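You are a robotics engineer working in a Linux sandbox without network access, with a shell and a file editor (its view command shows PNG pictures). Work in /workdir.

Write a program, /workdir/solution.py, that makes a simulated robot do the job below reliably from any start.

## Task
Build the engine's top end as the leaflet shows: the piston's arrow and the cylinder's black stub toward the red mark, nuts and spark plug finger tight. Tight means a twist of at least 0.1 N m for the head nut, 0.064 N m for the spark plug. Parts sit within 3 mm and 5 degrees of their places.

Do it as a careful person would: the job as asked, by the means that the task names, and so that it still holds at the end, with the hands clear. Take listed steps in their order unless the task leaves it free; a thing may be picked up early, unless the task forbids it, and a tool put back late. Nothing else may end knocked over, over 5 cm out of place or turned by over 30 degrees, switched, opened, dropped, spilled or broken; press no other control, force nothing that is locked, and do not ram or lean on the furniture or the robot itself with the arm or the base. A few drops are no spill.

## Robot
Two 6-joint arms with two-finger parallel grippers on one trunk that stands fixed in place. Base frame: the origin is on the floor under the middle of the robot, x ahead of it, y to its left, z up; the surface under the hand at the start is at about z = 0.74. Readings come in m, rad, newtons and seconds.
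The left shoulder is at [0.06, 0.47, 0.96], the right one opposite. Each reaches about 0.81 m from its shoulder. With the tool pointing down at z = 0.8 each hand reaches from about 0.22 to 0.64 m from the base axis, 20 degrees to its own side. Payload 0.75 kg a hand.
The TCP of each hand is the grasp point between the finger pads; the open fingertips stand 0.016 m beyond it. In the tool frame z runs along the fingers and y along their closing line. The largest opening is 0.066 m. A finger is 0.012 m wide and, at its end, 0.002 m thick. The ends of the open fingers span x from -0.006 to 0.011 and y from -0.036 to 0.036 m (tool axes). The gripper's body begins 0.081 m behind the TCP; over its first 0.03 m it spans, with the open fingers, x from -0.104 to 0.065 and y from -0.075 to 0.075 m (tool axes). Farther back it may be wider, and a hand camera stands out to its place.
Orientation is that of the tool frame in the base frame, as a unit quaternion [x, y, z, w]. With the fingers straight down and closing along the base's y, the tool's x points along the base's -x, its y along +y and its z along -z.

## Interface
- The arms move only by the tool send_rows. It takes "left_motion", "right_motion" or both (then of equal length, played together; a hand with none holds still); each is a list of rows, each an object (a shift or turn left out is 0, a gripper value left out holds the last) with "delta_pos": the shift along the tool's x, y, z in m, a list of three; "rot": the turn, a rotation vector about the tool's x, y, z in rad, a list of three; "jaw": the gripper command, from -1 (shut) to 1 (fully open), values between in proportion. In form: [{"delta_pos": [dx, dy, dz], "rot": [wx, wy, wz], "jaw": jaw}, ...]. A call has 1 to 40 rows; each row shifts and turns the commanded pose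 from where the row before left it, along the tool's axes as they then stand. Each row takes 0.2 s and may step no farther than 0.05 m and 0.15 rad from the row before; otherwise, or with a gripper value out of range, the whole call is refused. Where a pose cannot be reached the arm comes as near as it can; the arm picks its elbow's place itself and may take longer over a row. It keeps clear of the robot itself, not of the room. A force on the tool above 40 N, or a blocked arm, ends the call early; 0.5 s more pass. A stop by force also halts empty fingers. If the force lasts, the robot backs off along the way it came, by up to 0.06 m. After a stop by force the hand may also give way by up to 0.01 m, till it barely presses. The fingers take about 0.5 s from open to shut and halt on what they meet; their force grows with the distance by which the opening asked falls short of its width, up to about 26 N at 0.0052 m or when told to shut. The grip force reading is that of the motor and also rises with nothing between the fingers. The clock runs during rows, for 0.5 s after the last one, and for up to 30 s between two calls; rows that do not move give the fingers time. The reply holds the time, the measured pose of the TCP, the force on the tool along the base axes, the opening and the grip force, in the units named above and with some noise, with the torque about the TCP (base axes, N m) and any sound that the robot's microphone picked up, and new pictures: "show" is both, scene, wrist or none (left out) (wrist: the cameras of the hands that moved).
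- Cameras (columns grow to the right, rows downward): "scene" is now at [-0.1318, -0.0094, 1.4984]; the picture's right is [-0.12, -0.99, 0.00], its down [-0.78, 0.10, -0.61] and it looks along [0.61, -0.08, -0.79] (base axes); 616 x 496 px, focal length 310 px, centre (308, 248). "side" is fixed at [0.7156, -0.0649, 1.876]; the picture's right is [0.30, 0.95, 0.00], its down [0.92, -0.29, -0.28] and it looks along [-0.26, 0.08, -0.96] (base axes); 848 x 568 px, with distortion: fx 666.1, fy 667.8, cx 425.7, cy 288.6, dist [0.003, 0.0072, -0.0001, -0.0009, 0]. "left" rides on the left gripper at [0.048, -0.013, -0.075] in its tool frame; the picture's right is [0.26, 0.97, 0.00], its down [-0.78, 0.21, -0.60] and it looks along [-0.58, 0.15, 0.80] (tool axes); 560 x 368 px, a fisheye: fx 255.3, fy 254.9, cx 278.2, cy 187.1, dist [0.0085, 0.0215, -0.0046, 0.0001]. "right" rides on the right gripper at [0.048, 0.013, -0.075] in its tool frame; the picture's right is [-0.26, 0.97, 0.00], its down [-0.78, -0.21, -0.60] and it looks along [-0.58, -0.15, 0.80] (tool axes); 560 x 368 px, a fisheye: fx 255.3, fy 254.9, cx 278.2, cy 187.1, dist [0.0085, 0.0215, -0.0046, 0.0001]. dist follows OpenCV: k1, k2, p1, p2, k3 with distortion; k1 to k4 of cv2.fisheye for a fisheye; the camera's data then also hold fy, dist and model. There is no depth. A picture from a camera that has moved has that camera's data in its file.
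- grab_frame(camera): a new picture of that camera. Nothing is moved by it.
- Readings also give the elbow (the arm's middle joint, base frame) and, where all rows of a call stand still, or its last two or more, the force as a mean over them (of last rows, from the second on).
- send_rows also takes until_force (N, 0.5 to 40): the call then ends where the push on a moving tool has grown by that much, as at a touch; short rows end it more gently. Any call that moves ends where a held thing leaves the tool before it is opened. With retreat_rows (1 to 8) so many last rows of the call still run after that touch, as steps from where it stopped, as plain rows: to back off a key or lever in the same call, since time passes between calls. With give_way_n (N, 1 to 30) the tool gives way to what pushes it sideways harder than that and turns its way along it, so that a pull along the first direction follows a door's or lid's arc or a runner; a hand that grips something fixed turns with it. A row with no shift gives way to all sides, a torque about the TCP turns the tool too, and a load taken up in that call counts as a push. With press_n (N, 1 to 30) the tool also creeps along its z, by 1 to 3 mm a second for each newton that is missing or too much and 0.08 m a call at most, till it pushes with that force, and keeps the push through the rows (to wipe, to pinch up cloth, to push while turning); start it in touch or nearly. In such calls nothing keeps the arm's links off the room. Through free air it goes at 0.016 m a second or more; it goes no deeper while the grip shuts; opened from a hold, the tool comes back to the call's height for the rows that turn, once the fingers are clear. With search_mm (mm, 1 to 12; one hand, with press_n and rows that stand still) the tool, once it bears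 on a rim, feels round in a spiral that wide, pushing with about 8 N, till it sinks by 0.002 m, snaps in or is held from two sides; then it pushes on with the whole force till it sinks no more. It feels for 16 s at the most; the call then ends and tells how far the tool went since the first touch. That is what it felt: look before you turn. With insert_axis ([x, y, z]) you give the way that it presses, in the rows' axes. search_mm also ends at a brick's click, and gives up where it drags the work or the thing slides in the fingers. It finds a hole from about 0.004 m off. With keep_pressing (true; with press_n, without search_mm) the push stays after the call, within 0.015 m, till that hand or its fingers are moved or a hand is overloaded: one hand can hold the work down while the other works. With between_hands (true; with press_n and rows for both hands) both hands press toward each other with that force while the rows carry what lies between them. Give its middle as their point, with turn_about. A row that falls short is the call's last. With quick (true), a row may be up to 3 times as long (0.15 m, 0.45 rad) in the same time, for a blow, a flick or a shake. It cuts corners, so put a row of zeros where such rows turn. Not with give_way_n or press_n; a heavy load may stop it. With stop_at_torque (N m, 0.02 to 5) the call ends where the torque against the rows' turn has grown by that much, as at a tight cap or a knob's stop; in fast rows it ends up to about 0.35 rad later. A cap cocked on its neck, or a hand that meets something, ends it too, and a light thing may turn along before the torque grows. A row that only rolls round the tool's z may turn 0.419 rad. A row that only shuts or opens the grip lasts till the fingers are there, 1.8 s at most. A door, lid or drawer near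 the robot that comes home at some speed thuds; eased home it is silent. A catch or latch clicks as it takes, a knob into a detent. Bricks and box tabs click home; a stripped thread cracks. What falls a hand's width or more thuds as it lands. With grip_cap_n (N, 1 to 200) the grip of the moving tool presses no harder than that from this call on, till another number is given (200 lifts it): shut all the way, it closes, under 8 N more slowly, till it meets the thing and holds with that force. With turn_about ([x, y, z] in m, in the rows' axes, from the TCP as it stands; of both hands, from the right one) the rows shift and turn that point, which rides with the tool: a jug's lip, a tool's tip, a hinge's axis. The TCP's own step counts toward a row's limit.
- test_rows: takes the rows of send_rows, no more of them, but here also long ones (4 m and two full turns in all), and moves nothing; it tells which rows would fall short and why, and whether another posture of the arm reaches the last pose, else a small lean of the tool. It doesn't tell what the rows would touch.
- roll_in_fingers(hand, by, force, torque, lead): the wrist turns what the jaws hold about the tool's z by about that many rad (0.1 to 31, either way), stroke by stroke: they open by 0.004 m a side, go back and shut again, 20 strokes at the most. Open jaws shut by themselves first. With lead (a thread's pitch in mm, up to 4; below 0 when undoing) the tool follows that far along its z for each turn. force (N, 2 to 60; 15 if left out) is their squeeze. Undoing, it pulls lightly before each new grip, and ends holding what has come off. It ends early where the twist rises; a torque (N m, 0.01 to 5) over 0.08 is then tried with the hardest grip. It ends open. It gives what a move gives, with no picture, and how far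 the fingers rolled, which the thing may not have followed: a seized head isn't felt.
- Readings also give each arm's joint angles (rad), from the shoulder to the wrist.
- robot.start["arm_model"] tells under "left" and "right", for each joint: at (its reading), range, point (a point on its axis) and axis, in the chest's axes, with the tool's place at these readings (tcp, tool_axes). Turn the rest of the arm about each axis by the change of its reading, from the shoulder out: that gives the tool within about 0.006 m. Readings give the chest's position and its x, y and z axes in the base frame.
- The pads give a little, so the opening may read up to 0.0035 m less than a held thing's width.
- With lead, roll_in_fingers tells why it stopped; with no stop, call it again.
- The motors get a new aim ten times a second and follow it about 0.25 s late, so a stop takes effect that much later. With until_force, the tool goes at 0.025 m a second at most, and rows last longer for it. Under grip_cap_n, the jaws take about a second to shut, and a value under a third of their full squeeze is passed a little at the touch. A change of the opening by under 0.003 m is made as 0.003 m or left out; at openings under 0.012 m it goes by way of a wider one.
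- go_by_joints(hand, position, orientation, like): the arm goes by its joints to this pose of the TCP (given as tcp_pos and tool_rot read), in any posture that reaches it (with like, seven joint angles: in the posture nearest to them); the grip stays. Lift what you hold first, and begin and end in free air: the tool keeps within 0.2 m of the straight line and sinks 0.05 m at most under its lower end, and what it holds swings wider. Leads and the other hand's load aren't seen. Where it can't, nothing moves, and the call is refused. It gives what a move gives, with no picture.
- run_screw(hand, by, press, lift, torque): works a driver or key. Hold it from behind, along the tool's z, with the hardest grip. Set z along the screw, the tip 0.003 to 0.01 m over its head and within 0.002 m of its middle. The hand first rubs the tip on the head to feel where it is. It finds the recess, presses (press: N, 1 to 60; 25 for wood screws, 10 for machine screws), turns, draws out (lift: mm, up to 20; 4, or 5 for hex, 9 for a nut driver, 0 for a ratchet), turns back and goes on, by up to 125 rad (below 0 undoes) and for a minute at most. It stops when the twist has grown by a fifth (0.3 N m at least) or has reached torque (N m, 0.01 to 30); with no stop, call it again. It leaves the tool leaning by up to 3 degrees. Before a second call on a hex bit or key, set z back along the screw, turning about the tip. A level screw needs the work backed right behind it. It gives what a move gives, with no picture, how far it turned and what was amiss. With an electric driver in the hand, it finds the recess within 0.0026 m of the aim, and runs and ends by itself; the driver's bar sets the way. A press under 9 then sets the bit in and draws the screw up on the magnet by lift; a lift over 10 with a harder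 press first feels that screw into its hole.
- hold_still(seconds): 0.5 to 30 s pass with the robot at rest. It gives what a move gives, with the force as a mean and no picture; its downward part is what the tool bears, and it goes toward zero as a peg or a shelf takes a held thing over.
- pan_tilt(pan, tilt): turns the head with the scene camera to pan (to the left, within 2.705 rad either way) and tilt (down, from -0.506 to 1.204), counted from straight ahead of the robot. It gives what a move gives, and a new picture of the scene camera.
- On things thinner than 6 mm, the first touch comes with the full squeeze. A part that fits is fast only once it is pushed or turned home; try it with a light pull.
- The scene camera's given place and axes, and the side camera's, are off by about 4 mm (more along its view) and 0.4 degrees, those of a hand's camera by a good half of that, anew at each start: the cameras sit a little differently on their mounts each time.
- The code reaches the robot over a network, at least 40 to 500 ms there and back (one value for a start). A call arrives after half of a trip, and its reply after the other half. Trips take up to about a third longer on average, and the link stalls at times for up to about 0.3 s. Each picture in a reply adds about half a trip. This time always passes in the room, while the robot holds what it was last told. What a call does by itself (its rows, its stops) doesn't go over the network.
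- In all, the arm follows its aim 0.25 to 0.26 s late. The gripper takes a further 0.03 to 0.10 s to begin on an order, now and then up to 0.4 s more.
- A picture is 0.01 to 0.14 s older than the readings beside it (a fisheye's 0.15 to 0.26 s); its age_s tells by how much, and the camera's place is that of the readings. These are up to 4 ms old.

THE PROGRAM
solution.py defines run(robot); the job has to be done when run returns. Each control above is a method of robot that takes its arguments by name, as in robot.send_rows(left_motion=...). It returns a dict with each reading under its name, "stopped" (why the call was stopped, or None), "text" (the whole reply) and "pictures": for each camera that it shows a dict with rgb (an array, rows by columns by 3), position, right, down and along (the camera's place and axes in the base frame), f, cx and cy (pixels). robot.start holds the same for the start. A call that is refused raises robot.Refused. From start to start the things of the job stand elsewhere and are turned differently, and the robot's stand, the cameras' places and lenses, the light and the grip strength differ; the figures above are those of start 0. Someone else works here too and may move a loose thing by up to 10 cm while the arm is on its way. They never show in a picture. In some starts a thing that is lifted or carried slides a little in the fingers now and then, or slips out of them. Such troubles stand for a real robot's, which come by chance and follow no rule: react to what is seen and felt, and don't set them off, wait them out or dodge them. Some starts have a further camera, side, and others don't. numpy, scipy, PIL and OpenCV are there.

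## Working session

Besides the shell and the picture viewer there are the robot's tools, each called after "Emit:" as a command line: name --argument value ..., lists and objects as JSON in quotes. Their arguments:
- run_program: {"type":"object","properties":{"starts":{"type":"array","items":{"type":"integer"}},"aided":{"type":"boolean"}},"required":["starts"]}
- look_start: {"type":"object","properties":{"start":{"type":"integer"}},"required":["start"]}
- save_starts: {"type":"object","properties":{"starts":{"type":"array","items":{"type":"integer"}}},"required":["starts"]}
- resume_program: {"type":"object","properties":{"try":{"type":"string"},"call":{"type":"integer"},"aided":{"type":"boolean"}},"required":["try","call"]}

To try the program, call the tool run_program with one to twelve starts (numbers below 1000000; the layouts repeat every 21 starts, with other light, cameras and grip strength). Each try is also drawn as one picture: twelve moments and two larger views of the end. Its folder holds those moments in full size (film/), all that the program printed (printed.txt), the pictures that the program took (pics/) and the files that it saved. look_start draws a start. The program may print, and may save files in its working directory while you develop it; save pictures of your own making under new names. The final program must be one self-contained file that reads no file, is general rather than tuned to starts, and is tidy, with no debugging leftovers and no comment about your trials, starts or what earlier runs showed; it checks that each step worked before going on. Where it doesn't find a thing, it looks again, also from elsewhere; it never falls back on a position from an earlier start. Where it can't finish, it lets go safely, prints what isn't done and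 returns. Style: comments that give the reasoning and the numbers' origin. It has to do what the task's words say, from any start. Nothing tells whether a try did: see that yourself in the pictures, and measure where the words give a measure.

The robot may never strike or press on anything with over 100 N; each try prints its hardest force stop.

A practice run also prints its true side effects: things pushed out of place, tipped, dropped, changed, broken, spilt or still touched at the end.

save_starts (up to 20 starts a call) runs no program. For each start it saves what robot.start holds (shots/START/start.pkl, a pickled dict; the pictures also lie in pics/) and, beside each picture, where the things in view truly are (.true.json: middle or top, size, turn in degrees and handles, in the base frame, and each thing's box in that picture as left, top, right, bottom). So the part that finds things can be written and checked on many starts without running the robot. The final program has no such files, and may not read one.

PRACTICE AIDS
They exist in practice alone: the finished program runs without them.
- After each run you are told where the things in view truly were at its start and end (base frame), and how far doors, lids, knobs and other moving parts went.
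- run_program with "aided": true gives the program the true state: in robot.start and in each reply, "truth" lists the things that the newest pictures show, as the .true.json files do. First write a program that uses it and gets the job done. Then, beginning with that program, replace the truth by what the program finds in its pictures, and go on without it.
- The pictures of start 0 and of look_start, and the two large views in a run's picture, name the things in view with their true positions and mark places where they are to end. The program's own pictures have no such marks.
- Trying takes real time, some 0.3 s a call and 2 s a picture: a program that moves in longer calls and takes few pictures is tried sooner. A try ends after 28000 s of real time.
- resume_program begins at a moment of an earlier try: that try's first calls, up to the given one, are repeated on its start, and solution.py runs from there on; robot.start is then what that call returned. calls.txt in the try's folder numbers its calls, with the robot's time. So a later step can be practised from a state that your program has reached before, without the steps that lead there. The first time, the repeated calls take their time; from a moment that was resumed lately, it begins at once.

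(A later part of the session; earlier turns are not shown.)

```bash
cd /workdir && cat src/m_handle.py
```

```text
# ----------------------------------------------------------------------------------------------
# Handling: choosing a grip, taking, putting down and handing over.  A grip is named by its number
# in the part's kind, and each way of doing something has a cost, infinite if it can't be done.
# ----------------------------------------------------------------------------------------------

APPROACH = pose(-np.outer([0, 0.012, 0.028, 0.05], Z))      # a grip, and the hand's way to it
# How well a part's place in the fingers is known, in the tool's axes at the fingertips.  The pads
# centre and align it; if it slides, it shifts along them and swings about their closing line.
GRIP_DOUBT = doubt(np.array([0.9, 0.4, 0.9]), np.array([1.0, 1.2, 1.0]))
SLIDE_DOUBT = doubt(np.array([4, 0.4, 4]), np.array([2, 12, 2]))
SPIN_DOUBT = doubt(0, np.array([1, 1, 12]))        # the head may turn about the round boss it is held by
RELEASE = 0.005         # the fingers open by so much to let go
PAD_GIVE = 0.8 * MM     # by so much the opening reads less than the width of what is held
GASKET_FACE = np.array([(x, y, SHEET) for x in range(-35, 36, 5) for y in range(-25, 26, 5)
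                        if np.hypot(x, y) > 21 and np.hypot(abs(x) - 26, abs(y) - 20.5) > 6]) * MM


def posture_costs(arm, poses, opening, obstacles, load=None, needed=-2 * MM, weight=0.0):
    """The cost of each row of tool poses (many rows, a few poses each); infinite if one of them is
    out of reach or too near to something.  As a last resort a finger may brush by."""
    q = joints_for(arm.side, poses)
    costs = arm.strain(q, weight).max(1)
    costs[np.abs(np.diff(q, axis=1)).max((1, 2), initial=0) > 0.9] = np.inf
    opening = np.broadcast_to(opening, len(poses))
    for k in range(poses.shape[1]):
        ok = np.flatnonzero(np.isfinite(costs))
        if len(ok):
            gap = clearance(arm.side, q[ok, k], opening[ok], obstacles, load, 0.008)
            nearness = (1 - gap / 0.008) ** 2 + np.maximum(1 - gap / 0.0015, 0) ** 2
            costs[ok] += np.where(gap < needed, np.inf, nearness)
    return costs


def resting(shape, spot, turns):
    """Poses of a shape that lies on the table with its middle over a spot."""
    poses = pose(spot, turns) @ pose(-shape.middle * [1, 1, 0])
    poses[:, :2, 3] += spot[:2] - carry(poses, shape.middle[None])[:, 0, :2]
    return shifted(poses, np.outer(TABLE - carry(poses, shape.corners)[..., 2].min(1), Z))


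class Plan:
    """To take a part with an arm and a grip, and to put it down at `place`, if there is one."""

    def __init__(self, cost=np.inf, arm=None, grip=None, place=None):
        self.cost, self.arm, self.grip, self.place = cost, arm, grip, place

    def __lt__(self, other):
        return self.cost < other.cost


class Handler(Finder):
    def pick_costs(self, arm, part, T, grips=slice(None), obstacles=None):
        """Of taking a part that lies at T with each of these grips."""
        if obstacles is None:
            obstacles = self.obstacles(arm, [part], other_arm=False)
        kind = part.kind
        tool = T @ kind.grips[grips]
        poses = np.concatenate([tool[:, None] @ APPROACH, shifted(tool, 0.025 * Z)[:, None]], 1)
        costs = posture_costs(arm, poses, kind.openings[grips], obstacles + [(kind.walls, T)],
                              weight=kind.weight)
        ok = np.isfinite(costs)
        costs[ok] += 0.5 * posture_costs(arm, poses[ok, :1], kind.widths[grips][ok], obstacles)
        return costs + kind.costs[grips]

    def reach_for(self, arm, part, k):
        """Brings the open fingers round a part, looking at it anew on the way in, and shuts them."""
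        kind, grip = part.kind, part.kind.grips[k]
        self.jaw(arm, kind.openings[k])
        self.travel(arm, joints_for(arm.side, part.T @ grip @ APPROACH[-1]))
        toward, arm.way_out = (part.T @ grip)[:3, 2], part.T @ grip @ APPROACH[-1]
        for back, within in ((0.04, 4 * MM), (0.016, 1 * MM)):
            self.settle(arm, part.T @ grip @ pose(-back * Z), toward, within, tries=3)
            if not self.track(*self.shoot(arm), part, 0.36).good and part.parent is None:
                part.trust = 1
                raise Trouble("the %s isn't where it was" % kind.name)
        if norm(change_between(part.T @ grip @ pose(-back * Z), arm.T)[:2]) > 2 * MM:
            self.settle(arm, part.T @ grip @ pose(-back * Z), toward, 1 * MM, tries=3)
        if kind.costs[k] < PINCH:
            self.settle(arm, part.T @ grip, toward, 0.9 * MM, tries=3)
        else:
            self.settle(arm, part.T @ grip @ pose(-0.006 * Z), toward, 0.9 * MM, tries=3)
            self.slide(arm, part.T @ grip @ pose(0.001 * Z), 3 * toward)
        off = mmdeg(change_between(part.T @ grip, arm.T))  #D
        self.jaw(arm, 0, kind.squeeze)
        self.send({arm: [{}] * 2})
        note('grip', kind.name, arm.side, grip_name(grip), 'width', arm.opening, 'off', off, mmdeg(change_between(part.T @ grip, arm.T)), truth_off(self, part))  #D
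        if not -0.0045 < arm.opening - kind.widths[k] < 0.003:
            self.jaw(arm, kind.openings[k])
            raise Trouble('the fingers missed the %s' % kind.name)
        pad = pose(TIP)
        off = change_between(grip @ pad, inv(part.T) @ arm.T @ pad) * [1, 0, 1, 0, 1, 0]
        arm.held, arm.grasp, arm.width = part, pad @ inv(nudged(grip @ pad, off)), kind.widths[k]
        part.set(arm.grasp, doubt_at(GRIP_DOUBT, pose(-TIP) @ arm.grasp), arm)

    def take(self, arm, part, k):
        """Lifts a part straight up, and off the studs if it is on them; a stretched arm lifts a
        heavy one by its shoulder alone."""
        self.park(self.other(arm))
        self.reach_for(arm, part, k)
        if part.kind in GASKETS and self.over_engine(part):
            self.level(arm, part)
        over_studs = TABLE + (STUD_TOP + 8) * MM - carry(part.T, part.shape.corners)[:, 2].min()
        rise = max(0.02, over_studs * self.over_engine(part))
        if arm.q[2] < STRETCHED and arm.weight > 1 and rise == 0.02:
            arm.way_out = None
            return self.send({arm: arm.rows_along([arm.meant - np.eye(6)[1] * 0.07], 2 * GENTLE)})
        lifted = shifted(arm.T, rise * Z)
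        arm.way_out = shifted(lifted, 0.012 * Z) @ pose(-0.025 * Z)
        self.slide(arm, lifted, pace=2 * GENTLE)
        self.back_off(arm)

    def level(self, arm, gasket):
        """A gasket that is cocked on the studs locks when it is pulled.  So it is turned level first,
        about the hole that sits best on its stud, while that hole rises as high as the others."""
        holes, studs = (carry(T, np.insert(STUDS, 2, 0, axis=1) * MM) for T in (gasket.T, self.engine.T))
        pivot = holes[np.linalg.norm((holes[:, None] - studs)[..., :2], axis=2).min(1).argmin()]
        turned = pose((*pivot[:2], holes[:, 2].max()), swing(gasket.T[:3, 2], Z)) @ pose(-pivot)
        note('level', mmdeg(change_between(gasket.T, turned @ gasket.T)), truth_off(self, gasket))  #D
        self.slide(arm, turned @ arm.T)

    def back_off(self, arm):
        goal, arm.way_out = arm.way_out, None
        if goal is not None:
            self.slide(arm, goal, pace=2.5 * GENTLE)

    def let_go(self, arm, T, cov, parent=None):
        """Opens the fingers on a part that now has the pose T, and backs away from it."""
        part, arm.held = arm.held, None
        self.relax(arm)
        self.jaw(arm, arm.width + RELEASE, part.kind.squeeze)
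        part.set(T, cov, parent)
        arm.way_out = arm.T @ APPROACH[-1]
        self.back_off(arm)

    def check_hold(self, arm, views):
        """Finds the held part in the fingers anew: as it was gripped, unless it has clearly slid."""
        part, narrowest = arm.held, arm.held.kind.widths.min()
        shrunk = narrowest < arm.width and arm.opening + PAD_GIVE < (arm.width + narrowest) / 2
        if part.kind is NUT and shrunk:
            # Held over its corners, the hexagon has rolled onto its flats.
            arm.grasp, arm.width = arm.grasp @ pose(R=rz(30 * DEG)), narrowest

        def suppose(cov, order):
            part.set(arm.grasp, cov, arm)
            for view in order:
                self.track(view, part, 0.33)

        def support(guess):
            """How well one and the same pose fits all pictures; glare may mislead in one."""
            with self.belief.supposing():
                suppose(*guess)
                fits = [self.measure(view, part) for view in views]
                shift = norm(carry(part.local @ inv(arm.grasp), TIP) - TIP)
            score = np.average([fit.score * (fit.surprise < SURPRISE) for fit in fits],
                               weights=[min(fit.count, 60) + 1 for fit in fits])
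            return score * (shift < min(0.6 * arm.width, 0.01))        # any farther, and it would be out

        firm, *loose = (doubt_at(cov, pose(-TIP) @ arm.grasp) for cov in (GRIP_DOUBT, SLIDE_DOUBT))
        if part.kind is HEAD and arm.width == narrowest:
            loose.append(firm + SPIN_DOUBT)
        orders = (views, views[::-1])[:len(views)]
        guesses = [(firm, views)] + [(cov, order) for cov in loose for order in orders]
        DEV['quiet'] = True  #D
        scores = np.array([support(guess) for guess in guesses])
        DEV['quiet'] = False  #D
        slid = scores.max() > max(scores[0] + 0.12, 0.45)
        suppose(*guesses[scores.argmax() * slid])
        note('  hold', scores, 'SLID' * int(slid), mmdeg(change_between(arm.grasp, part.local)))  #D
        if slid:
            arm.grasp = part.local

    def hand_over(self, part, goal_costs):
        """From the left hand to the right, in the air before the engine; each holds one end."""
        left, right, kind = self.left, self.right, part.kind
        self.check_hold(left, self.shoot(left))
        places = np.array([pose((x, y, z), rz(a * DEG)) for x in (0.3, 0.36) for y in (-0.04, 0.04)
                           for z in (0.91, 0.98) for a in (-115, -90, -65, 65, 90, 115)])
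        tools = places @ inv(part.local)
        room = self.obstacles(left, other_arm=False)
        costs = posture_costs(left, tools[:, None], left.opening, room, carry(part.local, kind.skin), 0.007)
        costs += 60 * (FAR - clearance('left', joints_for('left', tools), left.opening, room))
        wanted, plan = cheapest(goal_costs, 200), Plan()
        for k in cheapest(costs, 8):
            obstacles = room + left.body(joints_for('left', tools[k]))
            total = costs[k] + goal_costs[wanted] + self.pick_costs(right, part, places[k], wanted, obstacles)
            plan = min(plan, Plan(total.min(), right, wanted[total.argmin()], tools[k]))
        note('hand over', plan.cost)  #D
        if np.isinf(plan.cost):
            self.put_away(left)
            raise Trouble('no way to hand over the %s' % kind.name)
        self.park(right)
        self.travel(left, joints_for('left', plan.place))
        self.check_hold(left, self.shoot(left))
        self.reach_for(right, part, plan.grip)
        left.held, left.way_out, right.way_out = None, left.T @ pose(-0.06 * Z), None
        self.jaw(left, FULL_OPENING)
        self.back_off(left)

    def free_spots(self, part, arms, shunned=None):
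        """Places on the bare table to put a part down on, the best first."""
        radius = np.hypot(*(part.shape.corners - part.shape.middle)[:, :2].T).max()
        radius = part.shape.radius if part.kind is PLUG else radius
        spots = np.array([(x, y, TABLE) for x in np.arange(self.bounds[0, 0] + max(radius, 0.04), 0.62, 0.02)
                          for y in np.arange(-0.5, self.bounds[1, 1] - radius, 0.02)])
        gaps = np.min([shape.distance(carry(inv(T), spots + 0.004 * Z), 0.12)
                       for shape, T in self.obstacles(self.right, [part], other_arm=False)], axis=0) - radius
        if shunned is not None:
            gaps = np.minimum(gaps, np.linalg.norm(spots - shunned.middle, axis=1) - 0.13)
        reach = [np.linalg.norm(spots[:, :2] - SHOULDER[a.side][:2], axis=1) for a in arms]
        costs = sum((np.abs(r - 0.42) / 0.15) ** 2 for r in reach) - np.minimum(gaps, 0.05) / 0.025
        chosen = []
        for k in np.argsort(costs):
            if gaps[k] > 0.003 and len(chosen) < 8 and all(norm(spots[k] - s) > 0.035 for s in chosen):
                chosen.append(spots[k])
        return chosen

    def ledges(self, gasket):
        """Free places where the fingers can get past a gasket's edges: on a pair of blocks, or
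        jutting out over the edge of a board."""
        places = [pose(np.r_[GASKET_REST, BOARD + 12] * MM)]
        places += [pose(R=rz(a * DEG)) @ pose(np.array([half - 8, y, BOARD]) * MM)
                   for a, half in ((0, 115), (90, 105), (180, 115), (270, 105)) for y in range(-70, 71, 35)]
        places = np.array([board.T @ T for board in self.boards if board.trust for T in places])
        face = carry(places, GASKET_FACE * [1.2, 1.2, 1]).reshape(-1, 3)
        # It lies on the board itself, so there a quarter of the gap will do.
        gaps = np.min([t.shape.distance(carry(inv(t.T), face), 0.004) * (4 if t in self.boards else 1)
                       for t in self.things if t is not gasket], axis=0)
        return np.vstack(places[gaps.reshape(len(places), -1).min(1) > 0.003, None] @ gasket.kind.turns)

    def places(self, part, arms, shunned):
        """Groups of poses that a loose part may be moved to, the best first."""
        if part.kind in GASKETS:
            return [self.ledges(part)]
        # The plug can't stand.  What lies on its side may have to be turned round first, and what
        # stands on its head is righted by way of its side.
        up = part.T[:3, 2]
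        lies = [] if part.kind is PLUG else [np.eye(3)]
        if up[2] < -0.7:
            lies = rx(np.pi / 2) @ spun(45, 180 if part.kind is PISTON else 45)
        elif up[2] < 0.7:
            lies += [swing(up, unit(up * [1, 1, 0])) @ part.T[:3, :3]]
        turns = np.vstack([spun(15) @ R for R in lies])
        return [resting(part.shape, spot, turns) for spot in self.free_spots(part, arms, shunned)]

    def relay(self, arm, part, costs, taker, goal_costs, shunned=None):
        """The best plan to move a part so that the hand `taker` can then take it as the goal asks."""
        plan, few, wanted = Plan(), cheapest(costs, 100), cheapest(goal_costs, 100)
        for rank, group in enumerate(self.places(part, (arm, taker), shunned) if len(few) else ()):
            if plan.cost < 2.5 + 0.6 * rank:
                break
            for T in group:
                after = (self.pick_costs(taker, part, T, wanted) + goal_costs[wanted]).min() + 0.2 * rank
                if after + costs.min() < plan.cost:
                    total = after + costs[few] + self.pick_costs(arm, part, T, few)
                    plan = min(plan, Plan(total.min(), arm, few[total.argmin()], T))
        return plan

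    def put(self, arm, T):
        """Sets the held part down."""
        part = arm.held
        self.travel(arm, joints_for(arm.side, shifted(T, 0.035 * Z) @ inv(part.local)))
        self.check_hold(arm, self.shoot(arm))
        self.settle(arm, shifted(T, 0.016 * Z) @ inv(part.local), -Z, 2 * MM, tries=3)
        self.slide(arm, shifted(T, -0.003 * Z) @ inv(part.local))
        note('put at', mmdeg(change_between(T, part.T)))  #D
        self.let_go(arm, T, doubt(np.array([3, 3, 1]), np.array([1, 1, 4])))

    def put_away(self, arm, anywhere=False):
        """Puts the held part down where it can be taken again; it stays in the hand if there is
        no such place."""
        part = arm.held
        if part.kind in GASKETS and not anywhere:
            places = self.ledges(part)
        else:
            turns = np.vstack(part.kind.rests[:, None, :3, :3] @ part.kind.turns[:6, :3, :3])
            turns = np.vstack([turns, spun(6)]) if part.kind is not PLUG else turns
            if anywhere:
                # Where the hand would meet the table first, the part is set down on an edge.
                R = part.local[:3, :3]
                turns = np.vstack(turns[:, None] @ R.T @ ry(np.arange(-30, 31, 15) * DEG) @ R)
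            spots = self.free_spots(part, [arm])[:4]
            places = np.vstack([resting(part.shape, spot, turns) for spot in spots])
        tools = (places @ inv(part.local))[:, None]
        poses = np.concatenate([tools @ APPROACH, shifted(tools, 0.035 * Z)], 1)
        costs = posture_costs(arm, poses, arm.width + RELEASE, self.obstacles(arm, other_arm=False))
        costs += 3 * np.sqrt(np.abs(1 - places[:, 2, 2]))      # upright, if it can be
        if np.isfinite(costs.min()):
            self.park(self.other(arm))
            self.put(arm, places[costs.argmin()])

    def plan(self, part, taker, goal_costs, enough):
        """How to get a part toward the hand `taker`: at once, or by way of the table or the other hand."""
        kind, helper = part.kind, self.other(taker)
        costs = {arm: self.pick_costs(arm, part, part.T) for arm in self.arms}
        direct = costs[taker] + goal_costs
        plan = Plan(direct.min(), taker, direct.argmin())
        if kind in GASKETS:
            if plan.cost > 12:
                # To be handed over, it is held by one end, with the hand leaning 43 degrees out.
                at, lean = kind.grips[:, 0, :] @ np.r_[TIP, 1], -kind.grips[:, 0, 2]
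                ends = costs[helper] + np.where((at * lean > 0) & (np.abs(at) > 0.6 * np.abs(at).max()),
                                                8 * (np.abs(lean) - 0.68) ** 2, 100)
                plan = min(plan, Plan(ends.min(), helper, ends.argmin()))
            if plan.cost > PINCH:
                # It is moved to a ledge first, if need be to one that only the helper reaches.
                moved = min(self.relay(taker, part, costs[taker], taker, goal_costs),
                            self.relay(helper, part, costs[helper], taker, goal_costs),
                            self.relay(helper, part, costs[helper] + 8, helper, kind.costs))
                plan = moved if moved.cost < plan.cost + PINCH else plan
        elif plan.cost > enough:
            moved = min(self.relay(arm, part, costs[arm], taker, goal_costs) for arm in self.arms)
            for arm in self.arms:
                # What can only be taken badly may have to be brought near first, for a better grip.
                if 3 < costs[arm].min() < min(plan, moved).cost - goal_costs.min() - 6:
                    nearer = self.relay(arm, part, costs[arm] + goal_costs.min() + 4, arm, kind.costs)
                    moved = min(moved, nearer)
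            plan = moved if moved.cost + 1 < plan.cost else plan
        note('plan', kind.name, 'direct', direct.min(), goal_costs.min(), [round(float(c.min()), 1) for c in costs.values()], '->', plan.cost, plan.arm and plan.arm.side, plan.place is not None and (plan.place[:3, 3], round(heading(plan.place[:3, 0]) / DEG)), truth_off(self, part))  #D
        return plan

    def make_room(self, part, taker, goal_costs):
        """Moves a loose neighbour that is in the way of every grip; tells whether there was one."""
        for other in sorted(self.loose, key=lambda other: norm(other.middle - part.middle)):
            if other is not part and other.kind not in GASKETS and norm(other.middle - part.middle) < 0.16:
                other.trust = 0
                helps = np.isfinite(self.plan(part, taker, goal_costs, 10).cost)
                other.trust = 1
                if helps:
                    self.locate(other)
                    plan = min(self.relay(arm, other, self.pick_costs(arm, other, other.T), self.right,
                                          other.kind.costs, shunned=part) for arm in self.arms)
                    if np.isfinite(plan.cost):
                        self.take(plan.arm, other, plan.grip)
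                        self.put(plan.arm, plan.place)
                        return True
        return False

    def fetch(self, part, taker, goal_costs):
        """Gets a part into the hand `taker` with a grip that suits the goal."""
        if np.isinf(goal_costs).all():
            raise Trouble('no grip brings the %s to its place' % part.kind.name)
        for arm in self.arms:
            if arm.held is part and part.kind in GASKETS and arm is self.left:
                return self.hand_over(part, goal_costs)
            if arm.held is not None:
                self.put_away(arm)
            if arm.held is not None:
                raise Trouble('no place to put the %s down' % arm.held.kind.name)
        enough = goal_costs.min() + 3
        for _ in range(5):
            if part.parent is None:
                self.locate(part)
            plan = self.plan(part, taker, goal_costs, enough)
            if np.isinf(plan.cost):
                if self.make_room(part, taker, goal_costs):
                    continue
                raise Trouble('no grip on the %s' % part.kind.name)
            self.take(plan.arm, part, plan.grip)
            if plan.place is None:
                return plan.arm is taker or self.hand_over(part, goal_costs)
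            self.put(plan.arm, plan.place)
            enough = plan.cost + 3
        raise Trouble('the %s never lies right' % part.kind.name)
```

```bash
cd /workdir && d=runs/035_start1021; ls $d/pics/*.png | xargs -n1 basename | sort -n | awk -F_ '$1>1560 && $1<1850' | tr '\n' ' '; cat dev/mont.py; cat dev/main.py
```

```text
1562_right.png 1564_right.png 1567_left.png 1569_left.png 1572_right.png 1574_right.png 1577_right.png 1579_right.png 1582_right.png 1584_right.png 1586_right.png 1588_right.png 1591_left.png 1593_left.png 1595_left.png 1597_left.png 1600_right.png 1602_right.png 1604_right.png 1606_right.png 1608_right.png 1610_right.png 1612_right.png 1614_right.png 1616_right.png 1618_right.png 1620_right.png 1622_right.png 1625_left.png 1627_left.png 1629_left.png 1631_left.png 1634_right.png 1636_right.png 1638_right.png 1640_right.png 1642_right.png 1644_right.png 1646_right.png 1649_left.png 1651_left.png 1654_right.png 1656_right.png 1658_right.png 1660_right.png 1664_left.png 1666_left.png 1668_left.png 1670_left.png 1672_left.png 1675_right.png 1677_right.png 1679_right.png 1681_right.png 1683_right.png 1685_right.png 1688_left.png 1690_left.png 1692_left.png 1694_left.png 1697_right.png 1699_right.png 1701_right.png 1703_right.png 1706_left.png 1708_left.png 1710_left.png 1712_left.png 1715_right.png 1717_right.png 1719_right.png 1721_right.png 1723_right.png 1725_right.png 1727_right.png 1729_right.png 1731_right.png 1733_right.png 1735_right.png 1737_right.png 1739_right.png 1741_right.png 1743_right.png 1746_left.png 1748_left.png 1750_left.png 1753_right.png 1755_right.png 1757_right.png 1760_right.png 1762_right.png 1765_left.png 1767_left.png 1769_left.png 1771_left.png 1774_right.png 1776_right.png 1778_right.png 1780_right.png 1783_left.png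 1785_left.png 1788_right.png 1790_right.png 1792_right.png 1794_right.png 1796_right.png 1798_right.png 1800_right.png 1803_left.png 1805_left.png 1807_left.png 1809_left.png 1812_right.png 1814_right.png 1816_right.png 1818_right.png 1820_right.png 1822_right.png 1824_right.png 1826_right.png 1829_left.png 1831_left.png 1833_left.png 1835_left.png 1837_left.png 1839_left.png 1842_right.png 1844_right.png 1846_right.png 1848_right.png import sys,cv2,numpy as np
run=sys.argv[1]; names=sys.argv[3:]; cols=int(sys.argv[2])
ims=[]
for n in names:
    im=cv2.imread('/workdir/runs/%s/pics/%s.png'%(run,n)); im=cv2.resize(im,(560,368)) if im.shape[1]!=560 else im
    cv2.putText(im,n,(5,20),0,0.7,(0,0,255),2); ims.append(im)
while len(ims)%cols: ims.append(ims[0]*0)
cv2.imwrite('/tmp/m.png',np.vstack([np.hstack(ims[i:i+cols]) for i in range(0,len(ims),cols)]))
RESUME=None
def main(robot):
    if not RESUME and TODO[1:]==['cocked']: robot.start=robot.send_rows(left_motion=[{}],right_motion=[{}],show='wrist')
    job=restore(robot,*RESUME) if RESUME else Job(robot)
    if not RESUME: job.next=0
    if len(TODO)>1: globals()[TODO[1]](job)
    steps=job.steps()
    while job.next<min(len(steps),int(TODO[0])):
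        name,step=steps[job.next]; note('=====',name)
        if not job.attempt(step,6): note('GAVE UP',name); print('GAVE UP',name); break
        job.next+=1; snapshot(job,'s%d'%job.next)
    for arm in job.arms: job.attempt(lambda: job.clear_off(arm),3)

def later(job):
    for a in job.arms: vars(a).pop("play",0); vars(a).pop("lead",0); vars(a).pop("weight",0); a.read(job.robot.start); a.halt(); a.way_out=None
def lost_piston(job):
    later(job); p=job.part(PISTON); p.set(pose((0.44,-0.17,0.8)),LYING_DOUBT); p.trust=0
def lost_nut(job):
    later(job); a=job.right; p=min((p for p in job.parts if p.kind is NUT and p.parent is None),key=lambda p:-99 if not any(norm(t['centre']-p.middle)<0.02 for t in DEV['truth']['last']) else 0)
    p.set(pose(carry(a.T,TIP)-0.009*Z,rz(heading(a.T[:3,1])+np.pi/2)),LYING_DOUBT); p.trust=0; a.way_out=a.T@APPROACH[-1]
def pinch(job):
    arm=job.right; part=job.part(HEAD_GASKET); kind=part.kind
    job.fetch(part,arm,kind.costs)
    spot=job.free_spots(part,[arm])[0]; T=pose(spot,rz(heading(spot-SHOULDER['right'])))
    T=nearest(T@kind.turns,part.T); note('spot',spot)
    job.travel(arm,joints_for('right',shifted(T,0.03*Z)@inv(part.local))); job.settle(arm,shifted(T,0.012*Z)@inv(part.local),-Z,2*MM,tries=3); job.let_go(arm,T,doubt(3,3))
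    for pitch,force in ((0,2),(0,6),(20,4),(40,4),(20,0.5)):
        job.locate(part); note('lies',part.T[:3,3],truth_off(job,part))
        G=np.array([g[0] for g in grips([(0,0,0)],(0,180),[pitch],0,58)]); tools=part.T@G
        tools=shifted(tools,5*MM*np.sin(pitch*DEG)*Z)
        c=posture_costs(arm,shifted(tools,0.004*Z)[:,None]@APPROACH,0.066,job.obstacles(arm,[part])); k=c.argmin(); note('costs',c)
        if np.isinf(c[k]): continue
        job.jaw(arm,0.066); job.travel(arm,joints_for('right',shifted(tools[k],0.04*Z)))
        for h in (0.025,0.008):
            job.settle(arm,shifted(tools[k],h*Z),-Z,1*MM,tries=3); job.track(*job.shoot(arm),part,0.36)
            tools=shifted(part.T@G,5*MM*np.sin(pitch*DEG)*Z)
        job.slide(arm,shifted(tools[k],-0.001*Z),-force*Z); note('down',mmdeg(change_between(tools[k],arm.T)))
        job.jaw(arm,0,10); job.send({arm:[{}]*2}); note('pinch',pitch,force,arm.opening,mmdeg(change_between(tools[k],arm.T)),job.reply['right_contact_force'])
        job.slide(arm,shifted(arm.T,0.025*Z)); job.shoot(arm); note('lifted',arm.opening,truth_off(job,part))
        job.slide(arm,shifted(tools[k],0.002*Z)); job.jaw(arm,0.066); job.slide(arm,shifted(tools[k],0.05*Z),pace=2*GENTLE)
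        part.loosen(doubt(3,3))

def flat(job):
    later(job); p=job.part(HEAD_GASKET); p.set(pose((0.58,-0.37,0.8)),LYING_DOUBT); p.trust=0
    job.attempt(lambda: job.stack(p,DECK,STUD_TOP,8),4)

def lost_sheet(job):
    later(job); p=job.part(HEAD_GASKET); p.set(job.engine.T@pose((0.004,0.002,0.178)),LYING_DOUBT); p.trust=0

def cocked(job):
    # resumed with the gasket cocked on the studs: find the fixtures, then go on with the gasket lost over the engine
    for a in job.arms:
        a.way_out=shifted(a.T,0.03*Z)@APPROACH[-1] if a is job.right else None
        job.back_off(a)
    job.survey()
    for arm in job.arms: job.calibrate(arm)
    p=job.part(BASE_GASKET); p.set(job.engine.T@pose((0,0,0.165)),LYING_DOUBT); p.trust=0
    job.search([job.part(k) for k in (CYLINDER,PISTON,HEAD)],8)
    job.next=1

def provoke(job):
    mode=int(abs(job.right.q[0])*1e4)%3; DEV['mode']=mode; note('MODE',mode); print('mode',mode)
    enter,advance=Assembler.enter,Assembler.advance; state=dict(n=0,m=0)
    def e(s,arm,entry,toward,depth,point=np.zeros(3)):
        state['n']+=1
        if state['n']==1:
            side=np.sign(carry(inv(s.engine.T@entry),arm.T[:3,3]-0.05*arm.T[:3,2])[0])
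            p=np.array([-side*0.026,0,0]); entry=entry@pose(p,rz(3.0*DEG))@pose(-p)
        return enter(s,arm,entry,toward,depth,point)
    def a(s,arm,target,toward):
        state['m']+=1
        if state['m']<=2:
            advance(s,arm,shifted(target,(0.045,0.012)[state['m']-1]*Z),toward); raise Trouble('provoked stick')
        return advance(s,arm,target,toward)
    Assembler.enter,Assembler.advance=e,a
```

```bash
cd /workdir && cat src/h_rig.py
```

```text
# ----------------------------------------------------------------------------------------------
# The robot as a whole: moves that keep clear of all that is known, and looks that keep it known.
# ----------------------------------------------------------------------------------------------

STAND = Shape().prism(box(600, 1400, at=(-115, 0)), 0, 838, edges='')      # the robot's own table
for _y in (-470, 470):
    STAND.prism(ring(190, 12, (60, _y)), 838, 990, edges='')
STAND.done()
FAR = 0.03                  # clearances beyond this aren't told apart
FIT_FLOOR = doubt(0.15, 0.15)       # what the shapes' own errors leave of any fit
SURPRISE = 5.5                      # six normal errors together all but never come to more
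LYING_DOUBT = doubt(8, 8)           # of a loose part, before it has been measured
RANDOM = np.random.default_rng(0)


def jaw_value(opening):
    return float(np.clip(2 * opening / FULL_OPENING - 1, -1, 1))


def cheapest(costs, count):
    return np.argsort(costs)[:min(np.isfinite(costs).sum(), count)]


def clearance(side, q, opening, obstacles, load=None, limit=FAR):
    """For each of many postures: the least gap between the arm, with the points `load` of what it
    holds (in the tool's frame), and the table or the obstacles."""
    _, fore, tool = links(side, q)
    load = np.zeros((0, 3)) if load is None else load
    hand = HAND_BALLS[:, :3] + np.multiply.outer(opening / 2, np.outer(HAND_BALLS[:, 4], Y))
    points = np.concatenate([carry(tool, hand), carry(tool, load),
                             carry(fore, np.outer([0.05, 0.12, 0.19, 0.25], Z))], 1)
    radii = np.r_[HAND_BALLS[:, 3], np.zeros(len(load)), [0.04] * 4]
    gaps = np.minimum(points[..., 2] - TABLE - radii, limit)
    low, high = points.min(1) - limit - 0.04, points.max(1) + limit + 0.04
    for shape, T in obstacles:
        corners = carry(T, shape.corners)
        k = np.flatnonzero(((high > corners.min(0)) & (low < corners.max(0))).all(1))
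        local, grown = carry(inv(T), points[k]), (radii + limit)[:, None]
        i, j = np.nonzero(((local > shape.low - grown) & (local < shape.high + grown)).all(2))
        for few in (radii[j] < 0.008, radii[j] >= 0.008):
            a, b = i[few], j[few]
            if len(a):
                gap = shape.distance(local[a, b], limit + radii[b].max()) - radii[b]
                gaps[k[a], b] = np.minimum(gaps[k[a], b], gap)
    return gaps.min(1)


class Rig:
    def __init__(self, robot):
        self.robot, self.belief = robot, Belief()
        self.left, self.right = self.arms = [Arm(self.belief, s, robot.start) for s in SHOULDER]
        self.engine, *self.boards, self.leaflet = self.fixtures = [
            Thing(self.belief, shape) for shape in (ENGINE, PIN_BOARD, PLUG_BOARD, LEAFLET)]
        self.parts = [Thing(self.belief, kind.shape, kind) for kind in PARTS]
        self.room = [(STAND, np.eye(4))]

    @property
    def things(self):
        return [thing for thing in self.fixtures + self.parts if thing.trust]

    @property
    def loose(self):
        return [part for part in self.parts if part.trust and part.parent is None]

    def part(self, kind):
        return next(part for part in self.parts if part.kind is kind)

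    def other(self, arm):
        return self.left if arm is self.right else self.right

    # -- Talking to the robot --------------------------------------------------------------------

    def send(self, rows, **options):
        """Plays rows, given for each arm, and tells whether they ran to their end.  A stop takes
        the command back to where the arm is."""
        longest = max(map(len, rows.values()))
        for first in range(0, longest, 40):
            motions = {arm.side + '_motion': (r + [{}] * (longest - len(r)))[first:first + 40]
                       for arm, r in rows.items()}
            self.reply = self.robot.send_rows(**motions, **options)
            for arm in self.arms:
                arm.read(self.reply)
            if self.reply['stopped']:
                break
        # No push that is asked for bends a joint by 0.15 rad; that arm has given up on the way.
        halted = [arm for arm in rows if self.reply['stopped'] or np.abs(arm.aim - arm.q).max() > 0.15]
        for arm in halted:
            arm.halt()
        for arm in self.arms:
            if arm.held is not None and arm.opening < arm.width - 0.005:
                part, arm.held = arm.held, None
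                part.set(part.T, LYING_DOUBT)
                part.trust = 0
                raise Trouble('the %s has slipped out' % part.kind.name)
        return not halted

    def jaw(self, arm, opening, squeeze=200):
        self.send({arm: [{'jaw': jaw_value(opening)}]}, grip_cap_n=squeeze)

    def line(self, arm, goal):
        """Joint angles along the straight line to a pose, from where the tool is meant to be."""
        start = tool_pose(arm.side, arm.meant)
        change = change_between(start, goal)
        count = int(max(norm(change[:3]), norm(change[3:]) * 0.15) / 0.0075) + 1
        path = [joints_for(arm.side, between(start, goal, k / count)) for k in range(count + 1)]
        if np.abs(np.diff(path, axis=0)).max() > 0.6 or path[-1][2] < KINK + 0.1:
            raise Trouble('the line is out of reach')
        return path[1:]

    def slide(self, arm, goal, force=np.zeros(3), pace=GENTLE):
        for _ in range(2):      # the joints' friction alone may pass for the force that stops a move
            if self.send({arm: arm.rows_along(self.line(arm, goal), pace, force) + [{}]}):
                return

    def relax(self, arm):
        """Sets the command where the arm is, so that it won't spring when the fingers open."""
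        arm.meant, arm.way = arm.true_q, np.zeros(6)
        self.send({arm: arm.rows_to(arm.q + arm.lead(arm.q), 2 * GENTLE)})

    def settle(self, arm, goal, toward, within=0.6 * MM, point=TIP, tries=6):
        """Brings a point of the tool to its goal in free air, ready to go on `toward` a direction.

        Each try is a run-up of 6 mm along that direction, so the joints' play is always taken up
        alike; what is left of the miss then tells how far the command is from where it was thought.
        """
        *path, back = self.line(arm, shifted(goal, -0.006 * toward))
        q = joints_for(arm.side, goal)
        beyond = back - np.where(q > back, 1, -1) * (0.003 + 0.3 * arm.play(q))
        rows = arm.rows_along(path, 2 * GENTLE) if path else []
        for gain in [1.0] + [0.7] * (tries - 1):
            rows += arm.rows_along([beyond, back], 2 * GENTLE) + arm.rows_along([q], GENTLE)
            ended = self.send({arm: rows + [{}] * 2})
            rows, miss = [], carry(goal, point) - carry(arm.T, point)
            if not ended:
                continue
            if norm(miss - 0.6 * toward * (miss @ toward)) < within:
                return True
            # A turn of under half a degree does no harm and isn't worth upsetting the wrist for.
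            twist = turn_of(goal[:3, :3] @ arm.T[:3, :3].T)
            twist -= unit(twist) * min(norm(twist), 0.008)
            step = np.linalg.solve(joint_slopes(arm.side, q, carry(arm.T, point)), np.r_[miss, twist])
            arm.aim = arm.aim - np.clip(gain * step, -0.03, 0.03)
        return False

    # -- Finding a way ---------------------------------------------------------------------------

    def obstacles(self, arm, but=(), other_arm=True):
        found = [(t.shape, t.T) for t in self.things if t not in but and t is not arm.held]
        return found + self.room + (self.other(arm).body() if other_arm else [])

    def gaps(self, arm, q, opening=None):
        load = None if arm.held is None else carry(arm.held.local, arm.held.kind.skin)
        return clearance(arm.side, q, arm.opening if opening is None else opening,
                         self.obstacles(arm), load)

    def waypoints(self, arm, ends, extra):
        """Postures drawn back and raised from both ends of a way, and random ones about those."""
        lifts = [(back, up) for back in (0, 0.05, 0.11) for up in (0, 0.05, 0.12)][1:]
        nodes = [joints_for(arm.side, shifted(tool_pose(arm.side, q), up * Z) @ pose(-back * Z))
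                 for q in ends for back, up in lifts]
        nodes += [q + lift * np.array([0, -1, bend, 0, 1 - bend, 0])
                  for q in ends for lift in (0.12, 0.3, 0.55) for bend in (0.0, 1.0)]
        nodes = np.array(nodes + [self.home(arm)])
        a, b = nodes[RANDOM.integers(len(nodes), size=(2, extra))]
        nodes = np.vstack([nodes, a + (b - a) * RANDOM.random((extra, 6)) ** 2
                           + RANDOM.normal(0, 0.12, (extra, 6))])
        nodes = nodes[arm.strain(nodes) < min(arm.strain(ends).max(), 3) + 2.5]
        return nodes[self.gaps(arm, nodes) > 0.01]

    def route(self, arm, goal):
        """The shortest clear way by the joints.  It keeps 25 mm clear, or less if it must; near its
        ends the gap need only grow as the way goes on, and at last only after the studs' length."""
        ends = np.array([arm.true_q, goal])
        end_gaps, end_places = self.gaps(arm, ends), tool_pose(arm.side, ends)[:, :3, 3]
        for margin, along, extra in ((0.025, 0, 40), (0.016, 0, 120), (0.01, 0, 250), (0.01, 0.08, 250)):
            nodes = np.vstack([ends, self.waypoints(arm, ends, extra)])
            lengths = np.linalg.norm((nodes[:, None] - nodes) * [0.5, 0.5, 0.4, 0.15, 0.2, 0.1], axis=2)
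            costs, checked = lengths + 0.03, set()
            if arm.weight > 1:
                shoulder, elbow = (np.subtract.outer(nodes[:, k], nodes[:, k]) for k in (1, 2))
                costs += (shoulder * elbow < -1e-9) & (np.minimum.outer(nodes[:, 2], nodes[:, 2]) < STRETCHED)
            while len(checked) < 3 * extra:
                before = dijkstra(costs, indices=1, return_predecessors=True)[1]
                if before[0] < 0:
                    break
                way = [0]
                while way[-1] != 1:
                    way.append(before[way[-1]])
                new = [edge for edge in zip(way, way[1:]) if edge not in checked]
                if not new:
                    return nodes[way[1:]]
                for a, b in new:
                    checked.add((a, b))
                    q = np.linspace(nodes[a], nodes[b], int(lengths[a, b] / 0.012) + 2)
                    gone = np.linalg.norm(tool_pose(arm.side, q)[:, None, :3, 3] - end_places, axis=2)
                    grown = end_gaps - 0.001 + 8 * margin * np.maximum(gone - along, 0)
                    needed = np.minimum(grown.min(1), margin)
                    if (self.gaps(arm, q) < needed).any():
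                        costs[a, b] = costs[b, a] = np.inf
                        break
            note('route fails at', margin, arm.side, ends, end_gaps)  #D
        raise Trouble('no clear way for the %s arm' % arm.side)

    def travel(self, arm, goal):
        """Goes to joint angles; a still row at each corner keeps the arm from cutting it."""
        for pace in (1.0 if arm.held is None else 0.7, 0.4, 0.3):
            rows = [row for q in self.route(arm, goal) for row in arm.rows_along([q], pace) + [{}]]
            if self.send({arm: rows}):
                return arm.anchor()
        raise Trouble("the %s arm is stopped on its way" % arm.side)

    def home(self, arm):
        """Above its own side of the table, where the arm hides little from the head's camera."""
        y = SHOULDER[arm.side][1]
        return joints_for(arm.side, pose((0.36, 0.9 * y, 1.02), ry(-0.3) @ DOWN))

    # -- Looking ---------------------------------------------------------------------------------

    def shoot(self, *arms):
        """Pictures from these hands; a still row lets the arms come to rest first."""
        self.send({arm: [{}] for arm in arms}, show='wrist')
        views = [View(self.reply['pictures'][arm.side]) for arm in arms]
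        for arm, view in zip(arms, views):
            view.camera = arm.camera
            if arm.held is None and arm.opening > 0.03:
                self.track(view, arm, 0.55)
        return views

    def arrange(self, view, but=()):
        """Tells a picture where its camera is now believed to be, and what may hide things in it."""
        view.T, view.covers = view.camera.T, []
        bodies = [(t.shape, t.T) for t in self.things if t not in but]
        bodies += [body for arm in self.arms for body in arm.body()[(arm in but):]]
        for shape, T in bodies:
            if shape is not LINK or view.camera.parent is None:
                view.covers.append((shape, inv(view.T) @ T))

    def measure(self, view, frame):
        """Fits a frame's shape to a picture, about where it is believed to be; changes nothing."""
        self.arrange(view, [frame])
        shape = frame.shape
        M, J = self.belief.relative(view.camera, frame)
        cov = J @ self.belief.P @ J.T + FIT_FLOOR
        i = view.edges(shape, M)[0]
        if len(i) < 12:
            return Fit(M, cov, 0.0, len(i))
        view.keep_covers_near(carry(M, shape.middle), shape.radius + 0.02)
        changes = RANDOM.multivariate_normal(np.zeros(6), cov, 40)
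        guesses = [nudged(M, change) for change in changes]
        points = shape.point[i[::len(i) // 12]]
        moves = np.array([view.pixel(carry(T, points)) for T in guesses]) - view.pixel(carry(M, points))
        slide, warp = moves.mean(1).std(0).max(), (moves - moves.mean(1, keepdims=True)).std()
        starts = [M]
        if slide > 1.3 or warp > 1.3:
            guesses = [M] + guesses[:int(2 * warp ** 2)]
            starts += [T for _, T in view.scan(shape, guesses, min(int(3 * slide + 2), 70))[:3]]
        fits = [view.fit(shape, T, cov, M, 2.3) for T in starts]
        for fit in fits:
            change = change_between(M, fit.T)
            fit.surprise = float(np.sqrt(change @ np.linalg.solve(cov, change)))
        return max(fits, key=lambda fit: fit.score - 0.004 * fit.surprise ** 2)

    def accept(self, view, frame, fit):
        M, J = self.belief.relative(view.camera, frame)
        self.belief.update(J, J @ self.belief.P @ J.T + FIT_FLOOR, change_between(M, fit.T), fit.cov)

    def track(self, view, frame, least=0.4):
        """Measures a frame and takes that in, if the shape fits and is where it could be."""
        fit = self.measure(view, frame)
        fit.good = fit.count >= 12 and fit.score > least and fit.surprise < SURPRISE
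        if fit.good:
            self.accept(view, frame, fit)
        return fit

    def vantage(self, arm, points, distance, slope, unlike=(), avoid=()):
        """The cost and the joint angles of the best look at these points with the hand's camera:
        from about this slope, not along the rays `unlike`, and clear of the bodies `avoid` too."""
        middle, mount = points.mean(0), arm.camera.local
        radial = heading(middle - SHOULDER[arm.side])
        R = np.array([rz(radial + a * DEG) @ ry(-p * DEG) @ DOWN
                      for a in range(-135, 136, 15) for p in range(-30, 61, 10)])
        reach = np.repeat([1.0, 1.25, 1.6], len(R))
        R = np.tile(R, (3, 1, 1))
        rays = R @ unit(TIP - 0.004 * X - mount[:3, 3])         # between the fingertips
        eyes = middle - rays * distance * reach[:, None]
        q = joints_for(arm.side, pose(eyes - R @ mount[:3, 3], R))
        cost = arm.strain(q) + 3 * (reach - 1) + 2 * (np.arcsin(-rays[:, 2]) - slope) ** 2
        cost += 0.15 * np.linalg.norm(q - arm.true_q, axis=1)
        for direction in unlike:
            cost += 16 * np.maximum(rays @ direction - 0.5, 0) ** 2
        order = cheapest(cost, 500)
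        order = order[self.gaps(arm, q[order]) > 0.018]
        order = order[clearance(arm.side, q[order], arm.opening, avoid) > 0.025][:50]
        if not len(order):
            return np.inf, None
        blocking = [(shape, inv(T)) for shape, T in self.obstacles(arm) + list(avoid)[:1]]
        for k in order:
            hidden = np.any([shape.hides(carry(back, eyes[k]), carry(back, points), -0.5 * MM)
                             for shape, back in blocking], axis=0)
            cost[k] += 6 * hidden.mean()
        best = order[np.argmin(cost[order])]
        return cost[best], q[best]
```

```bash
cd /workdir && d=runs/035_start1021; ls $d/pics/*.png | xargs -n1 basename | sort -n | awk -F_ '{c[$1]++} END{for(k in c) if(c[k]>1) print k}' | sort -n | tail -n 25 | tr '\n' ' '; echo; ls $d/pics/*.png | xargs -n1 basename | sort -n | awk -F_ '$1>1150 && $1<1420' | tr '\n' ' '
```

```text
741 745 755 766 775 806 818 841 847 852 857 866 870 882 891 901 931 938 964 969 971 975 987 992 1002 
1152_right.png 1154_right.png 1156_right.png 1158_right.png 1161_right.png 1163_right.png 1166_left.png 1168_left.png 1170_left.png 1172_left.png 1175_right.png 1177_right.png 1179_right.png 1181_right.png 1183_right.png 1186_right.png 1189_left.png 1191_left.png 1193_left.png 1196_right.png 1198_right.png 1200_right.png 1202_right.png 1204_right.png 1206_right.png 1208_right.png 1211_left.png 1214_right.png 1216_right.png 1218_right.png 1220_right.png 1222_right.png 1224_right.png 1226_right.png 1229_left.png 1231_left.png 1233_left.png 1236_right.png 1238_right.png 1240_right.png 1242_right.png 1244_right.png 1246_right.png 1248_right.png 1251_left.png 1253_left.png 1256_right.png 1259_right.png 1261_right.png 1263_right.png 1265_right.png 1268_left.png 1270_left.png 1272_left.png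 1274_left.png 1276_left.png 1279_right.png 1281_right.png 1283_right.png 1285_right.png 1287_right.png 1290_left.png 1292_left.png 1294_left.png 1297_right.png 1299_right.png 1301_right.png 1303_right.png 1306_left.png 1308_left.png 1310_left.png 1312_left.png 1314_left.png 1316_left.png 1319_right.png 1321_right.png 1323_right.png 1325_right.png 1327_right.png 1329_right.png 1332_right.png 1335_left.png 1337_left.png 1340_right.png 1342_right.png 1344_right.png 1346_right.png 1348_right.png 1351_left.png 1353_left.png 1355_left.png 1357_left.png 1360_right.png 1362_right.png 1364_right.png 1366_right.png 1368_right.png 1370_right.png 1372_right.png 1374_right.png 1376_right.png 1378_right.png 1380_right.png 1382_right.png 1384_right.png 1387_left.png 1389_left.png 1391_left.png 1394_right.png 1396_right.png 1398_right.png 1400_right.png 1402_right.png 1404_right.png 1406_right.png 1410_right.png 1412_right.png 1414_right.png 1416_right.png 1418_right.png 
```

```bash
cd /workdir && d=runs/035_start1021; ls $d/pics/*.png | xargs -n1 basename | sort -n | awk -F_ '$1>930 && $1<1090' | tr '\n' ' '; python dev/mont.py 035_start1021 3 971_left 971_right 975_left 975_right 987_left 987_right 992_left 992_right 1002_left 1002_right
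```

```text
931_left.png 931_right.png 938_left.png 938_right.png 942_right.png 944_right.png 948_right.png 951_right.png 960_right.png 961_right.png 964_left.png 964_right.png 969_left.png 969_right.png 971_left.png 971_right.png 975_left.png 975_right.png 987_left.png 987_right.png 992_left.png 992_right.png 1002_left.png 1002_right.png 1009_left.png 1011_left.png 1015_right.png 1017_right.png 1019_right.png 1021_right.png 1023_right.png 1026_left.png 1028_left.png 1030_left.png 1032_left.png 1034_left.png 1037_right.png 1039_right.png 1041_right.png 1043_right.png 1045_right.png 1047_right.png 1049_right.png 1051_right.png 1053_right.png 1056_right.png 1058_right.png 1060_right.png 1063_left.png 1065_left.png 1067_left.png 1070_right.png 1072_right.png 1074_right.png 1076_right.png 1078_right.png 1081_left.png 1083_left.png 1085_left.png 1087_left.png 1089_left.png 
```

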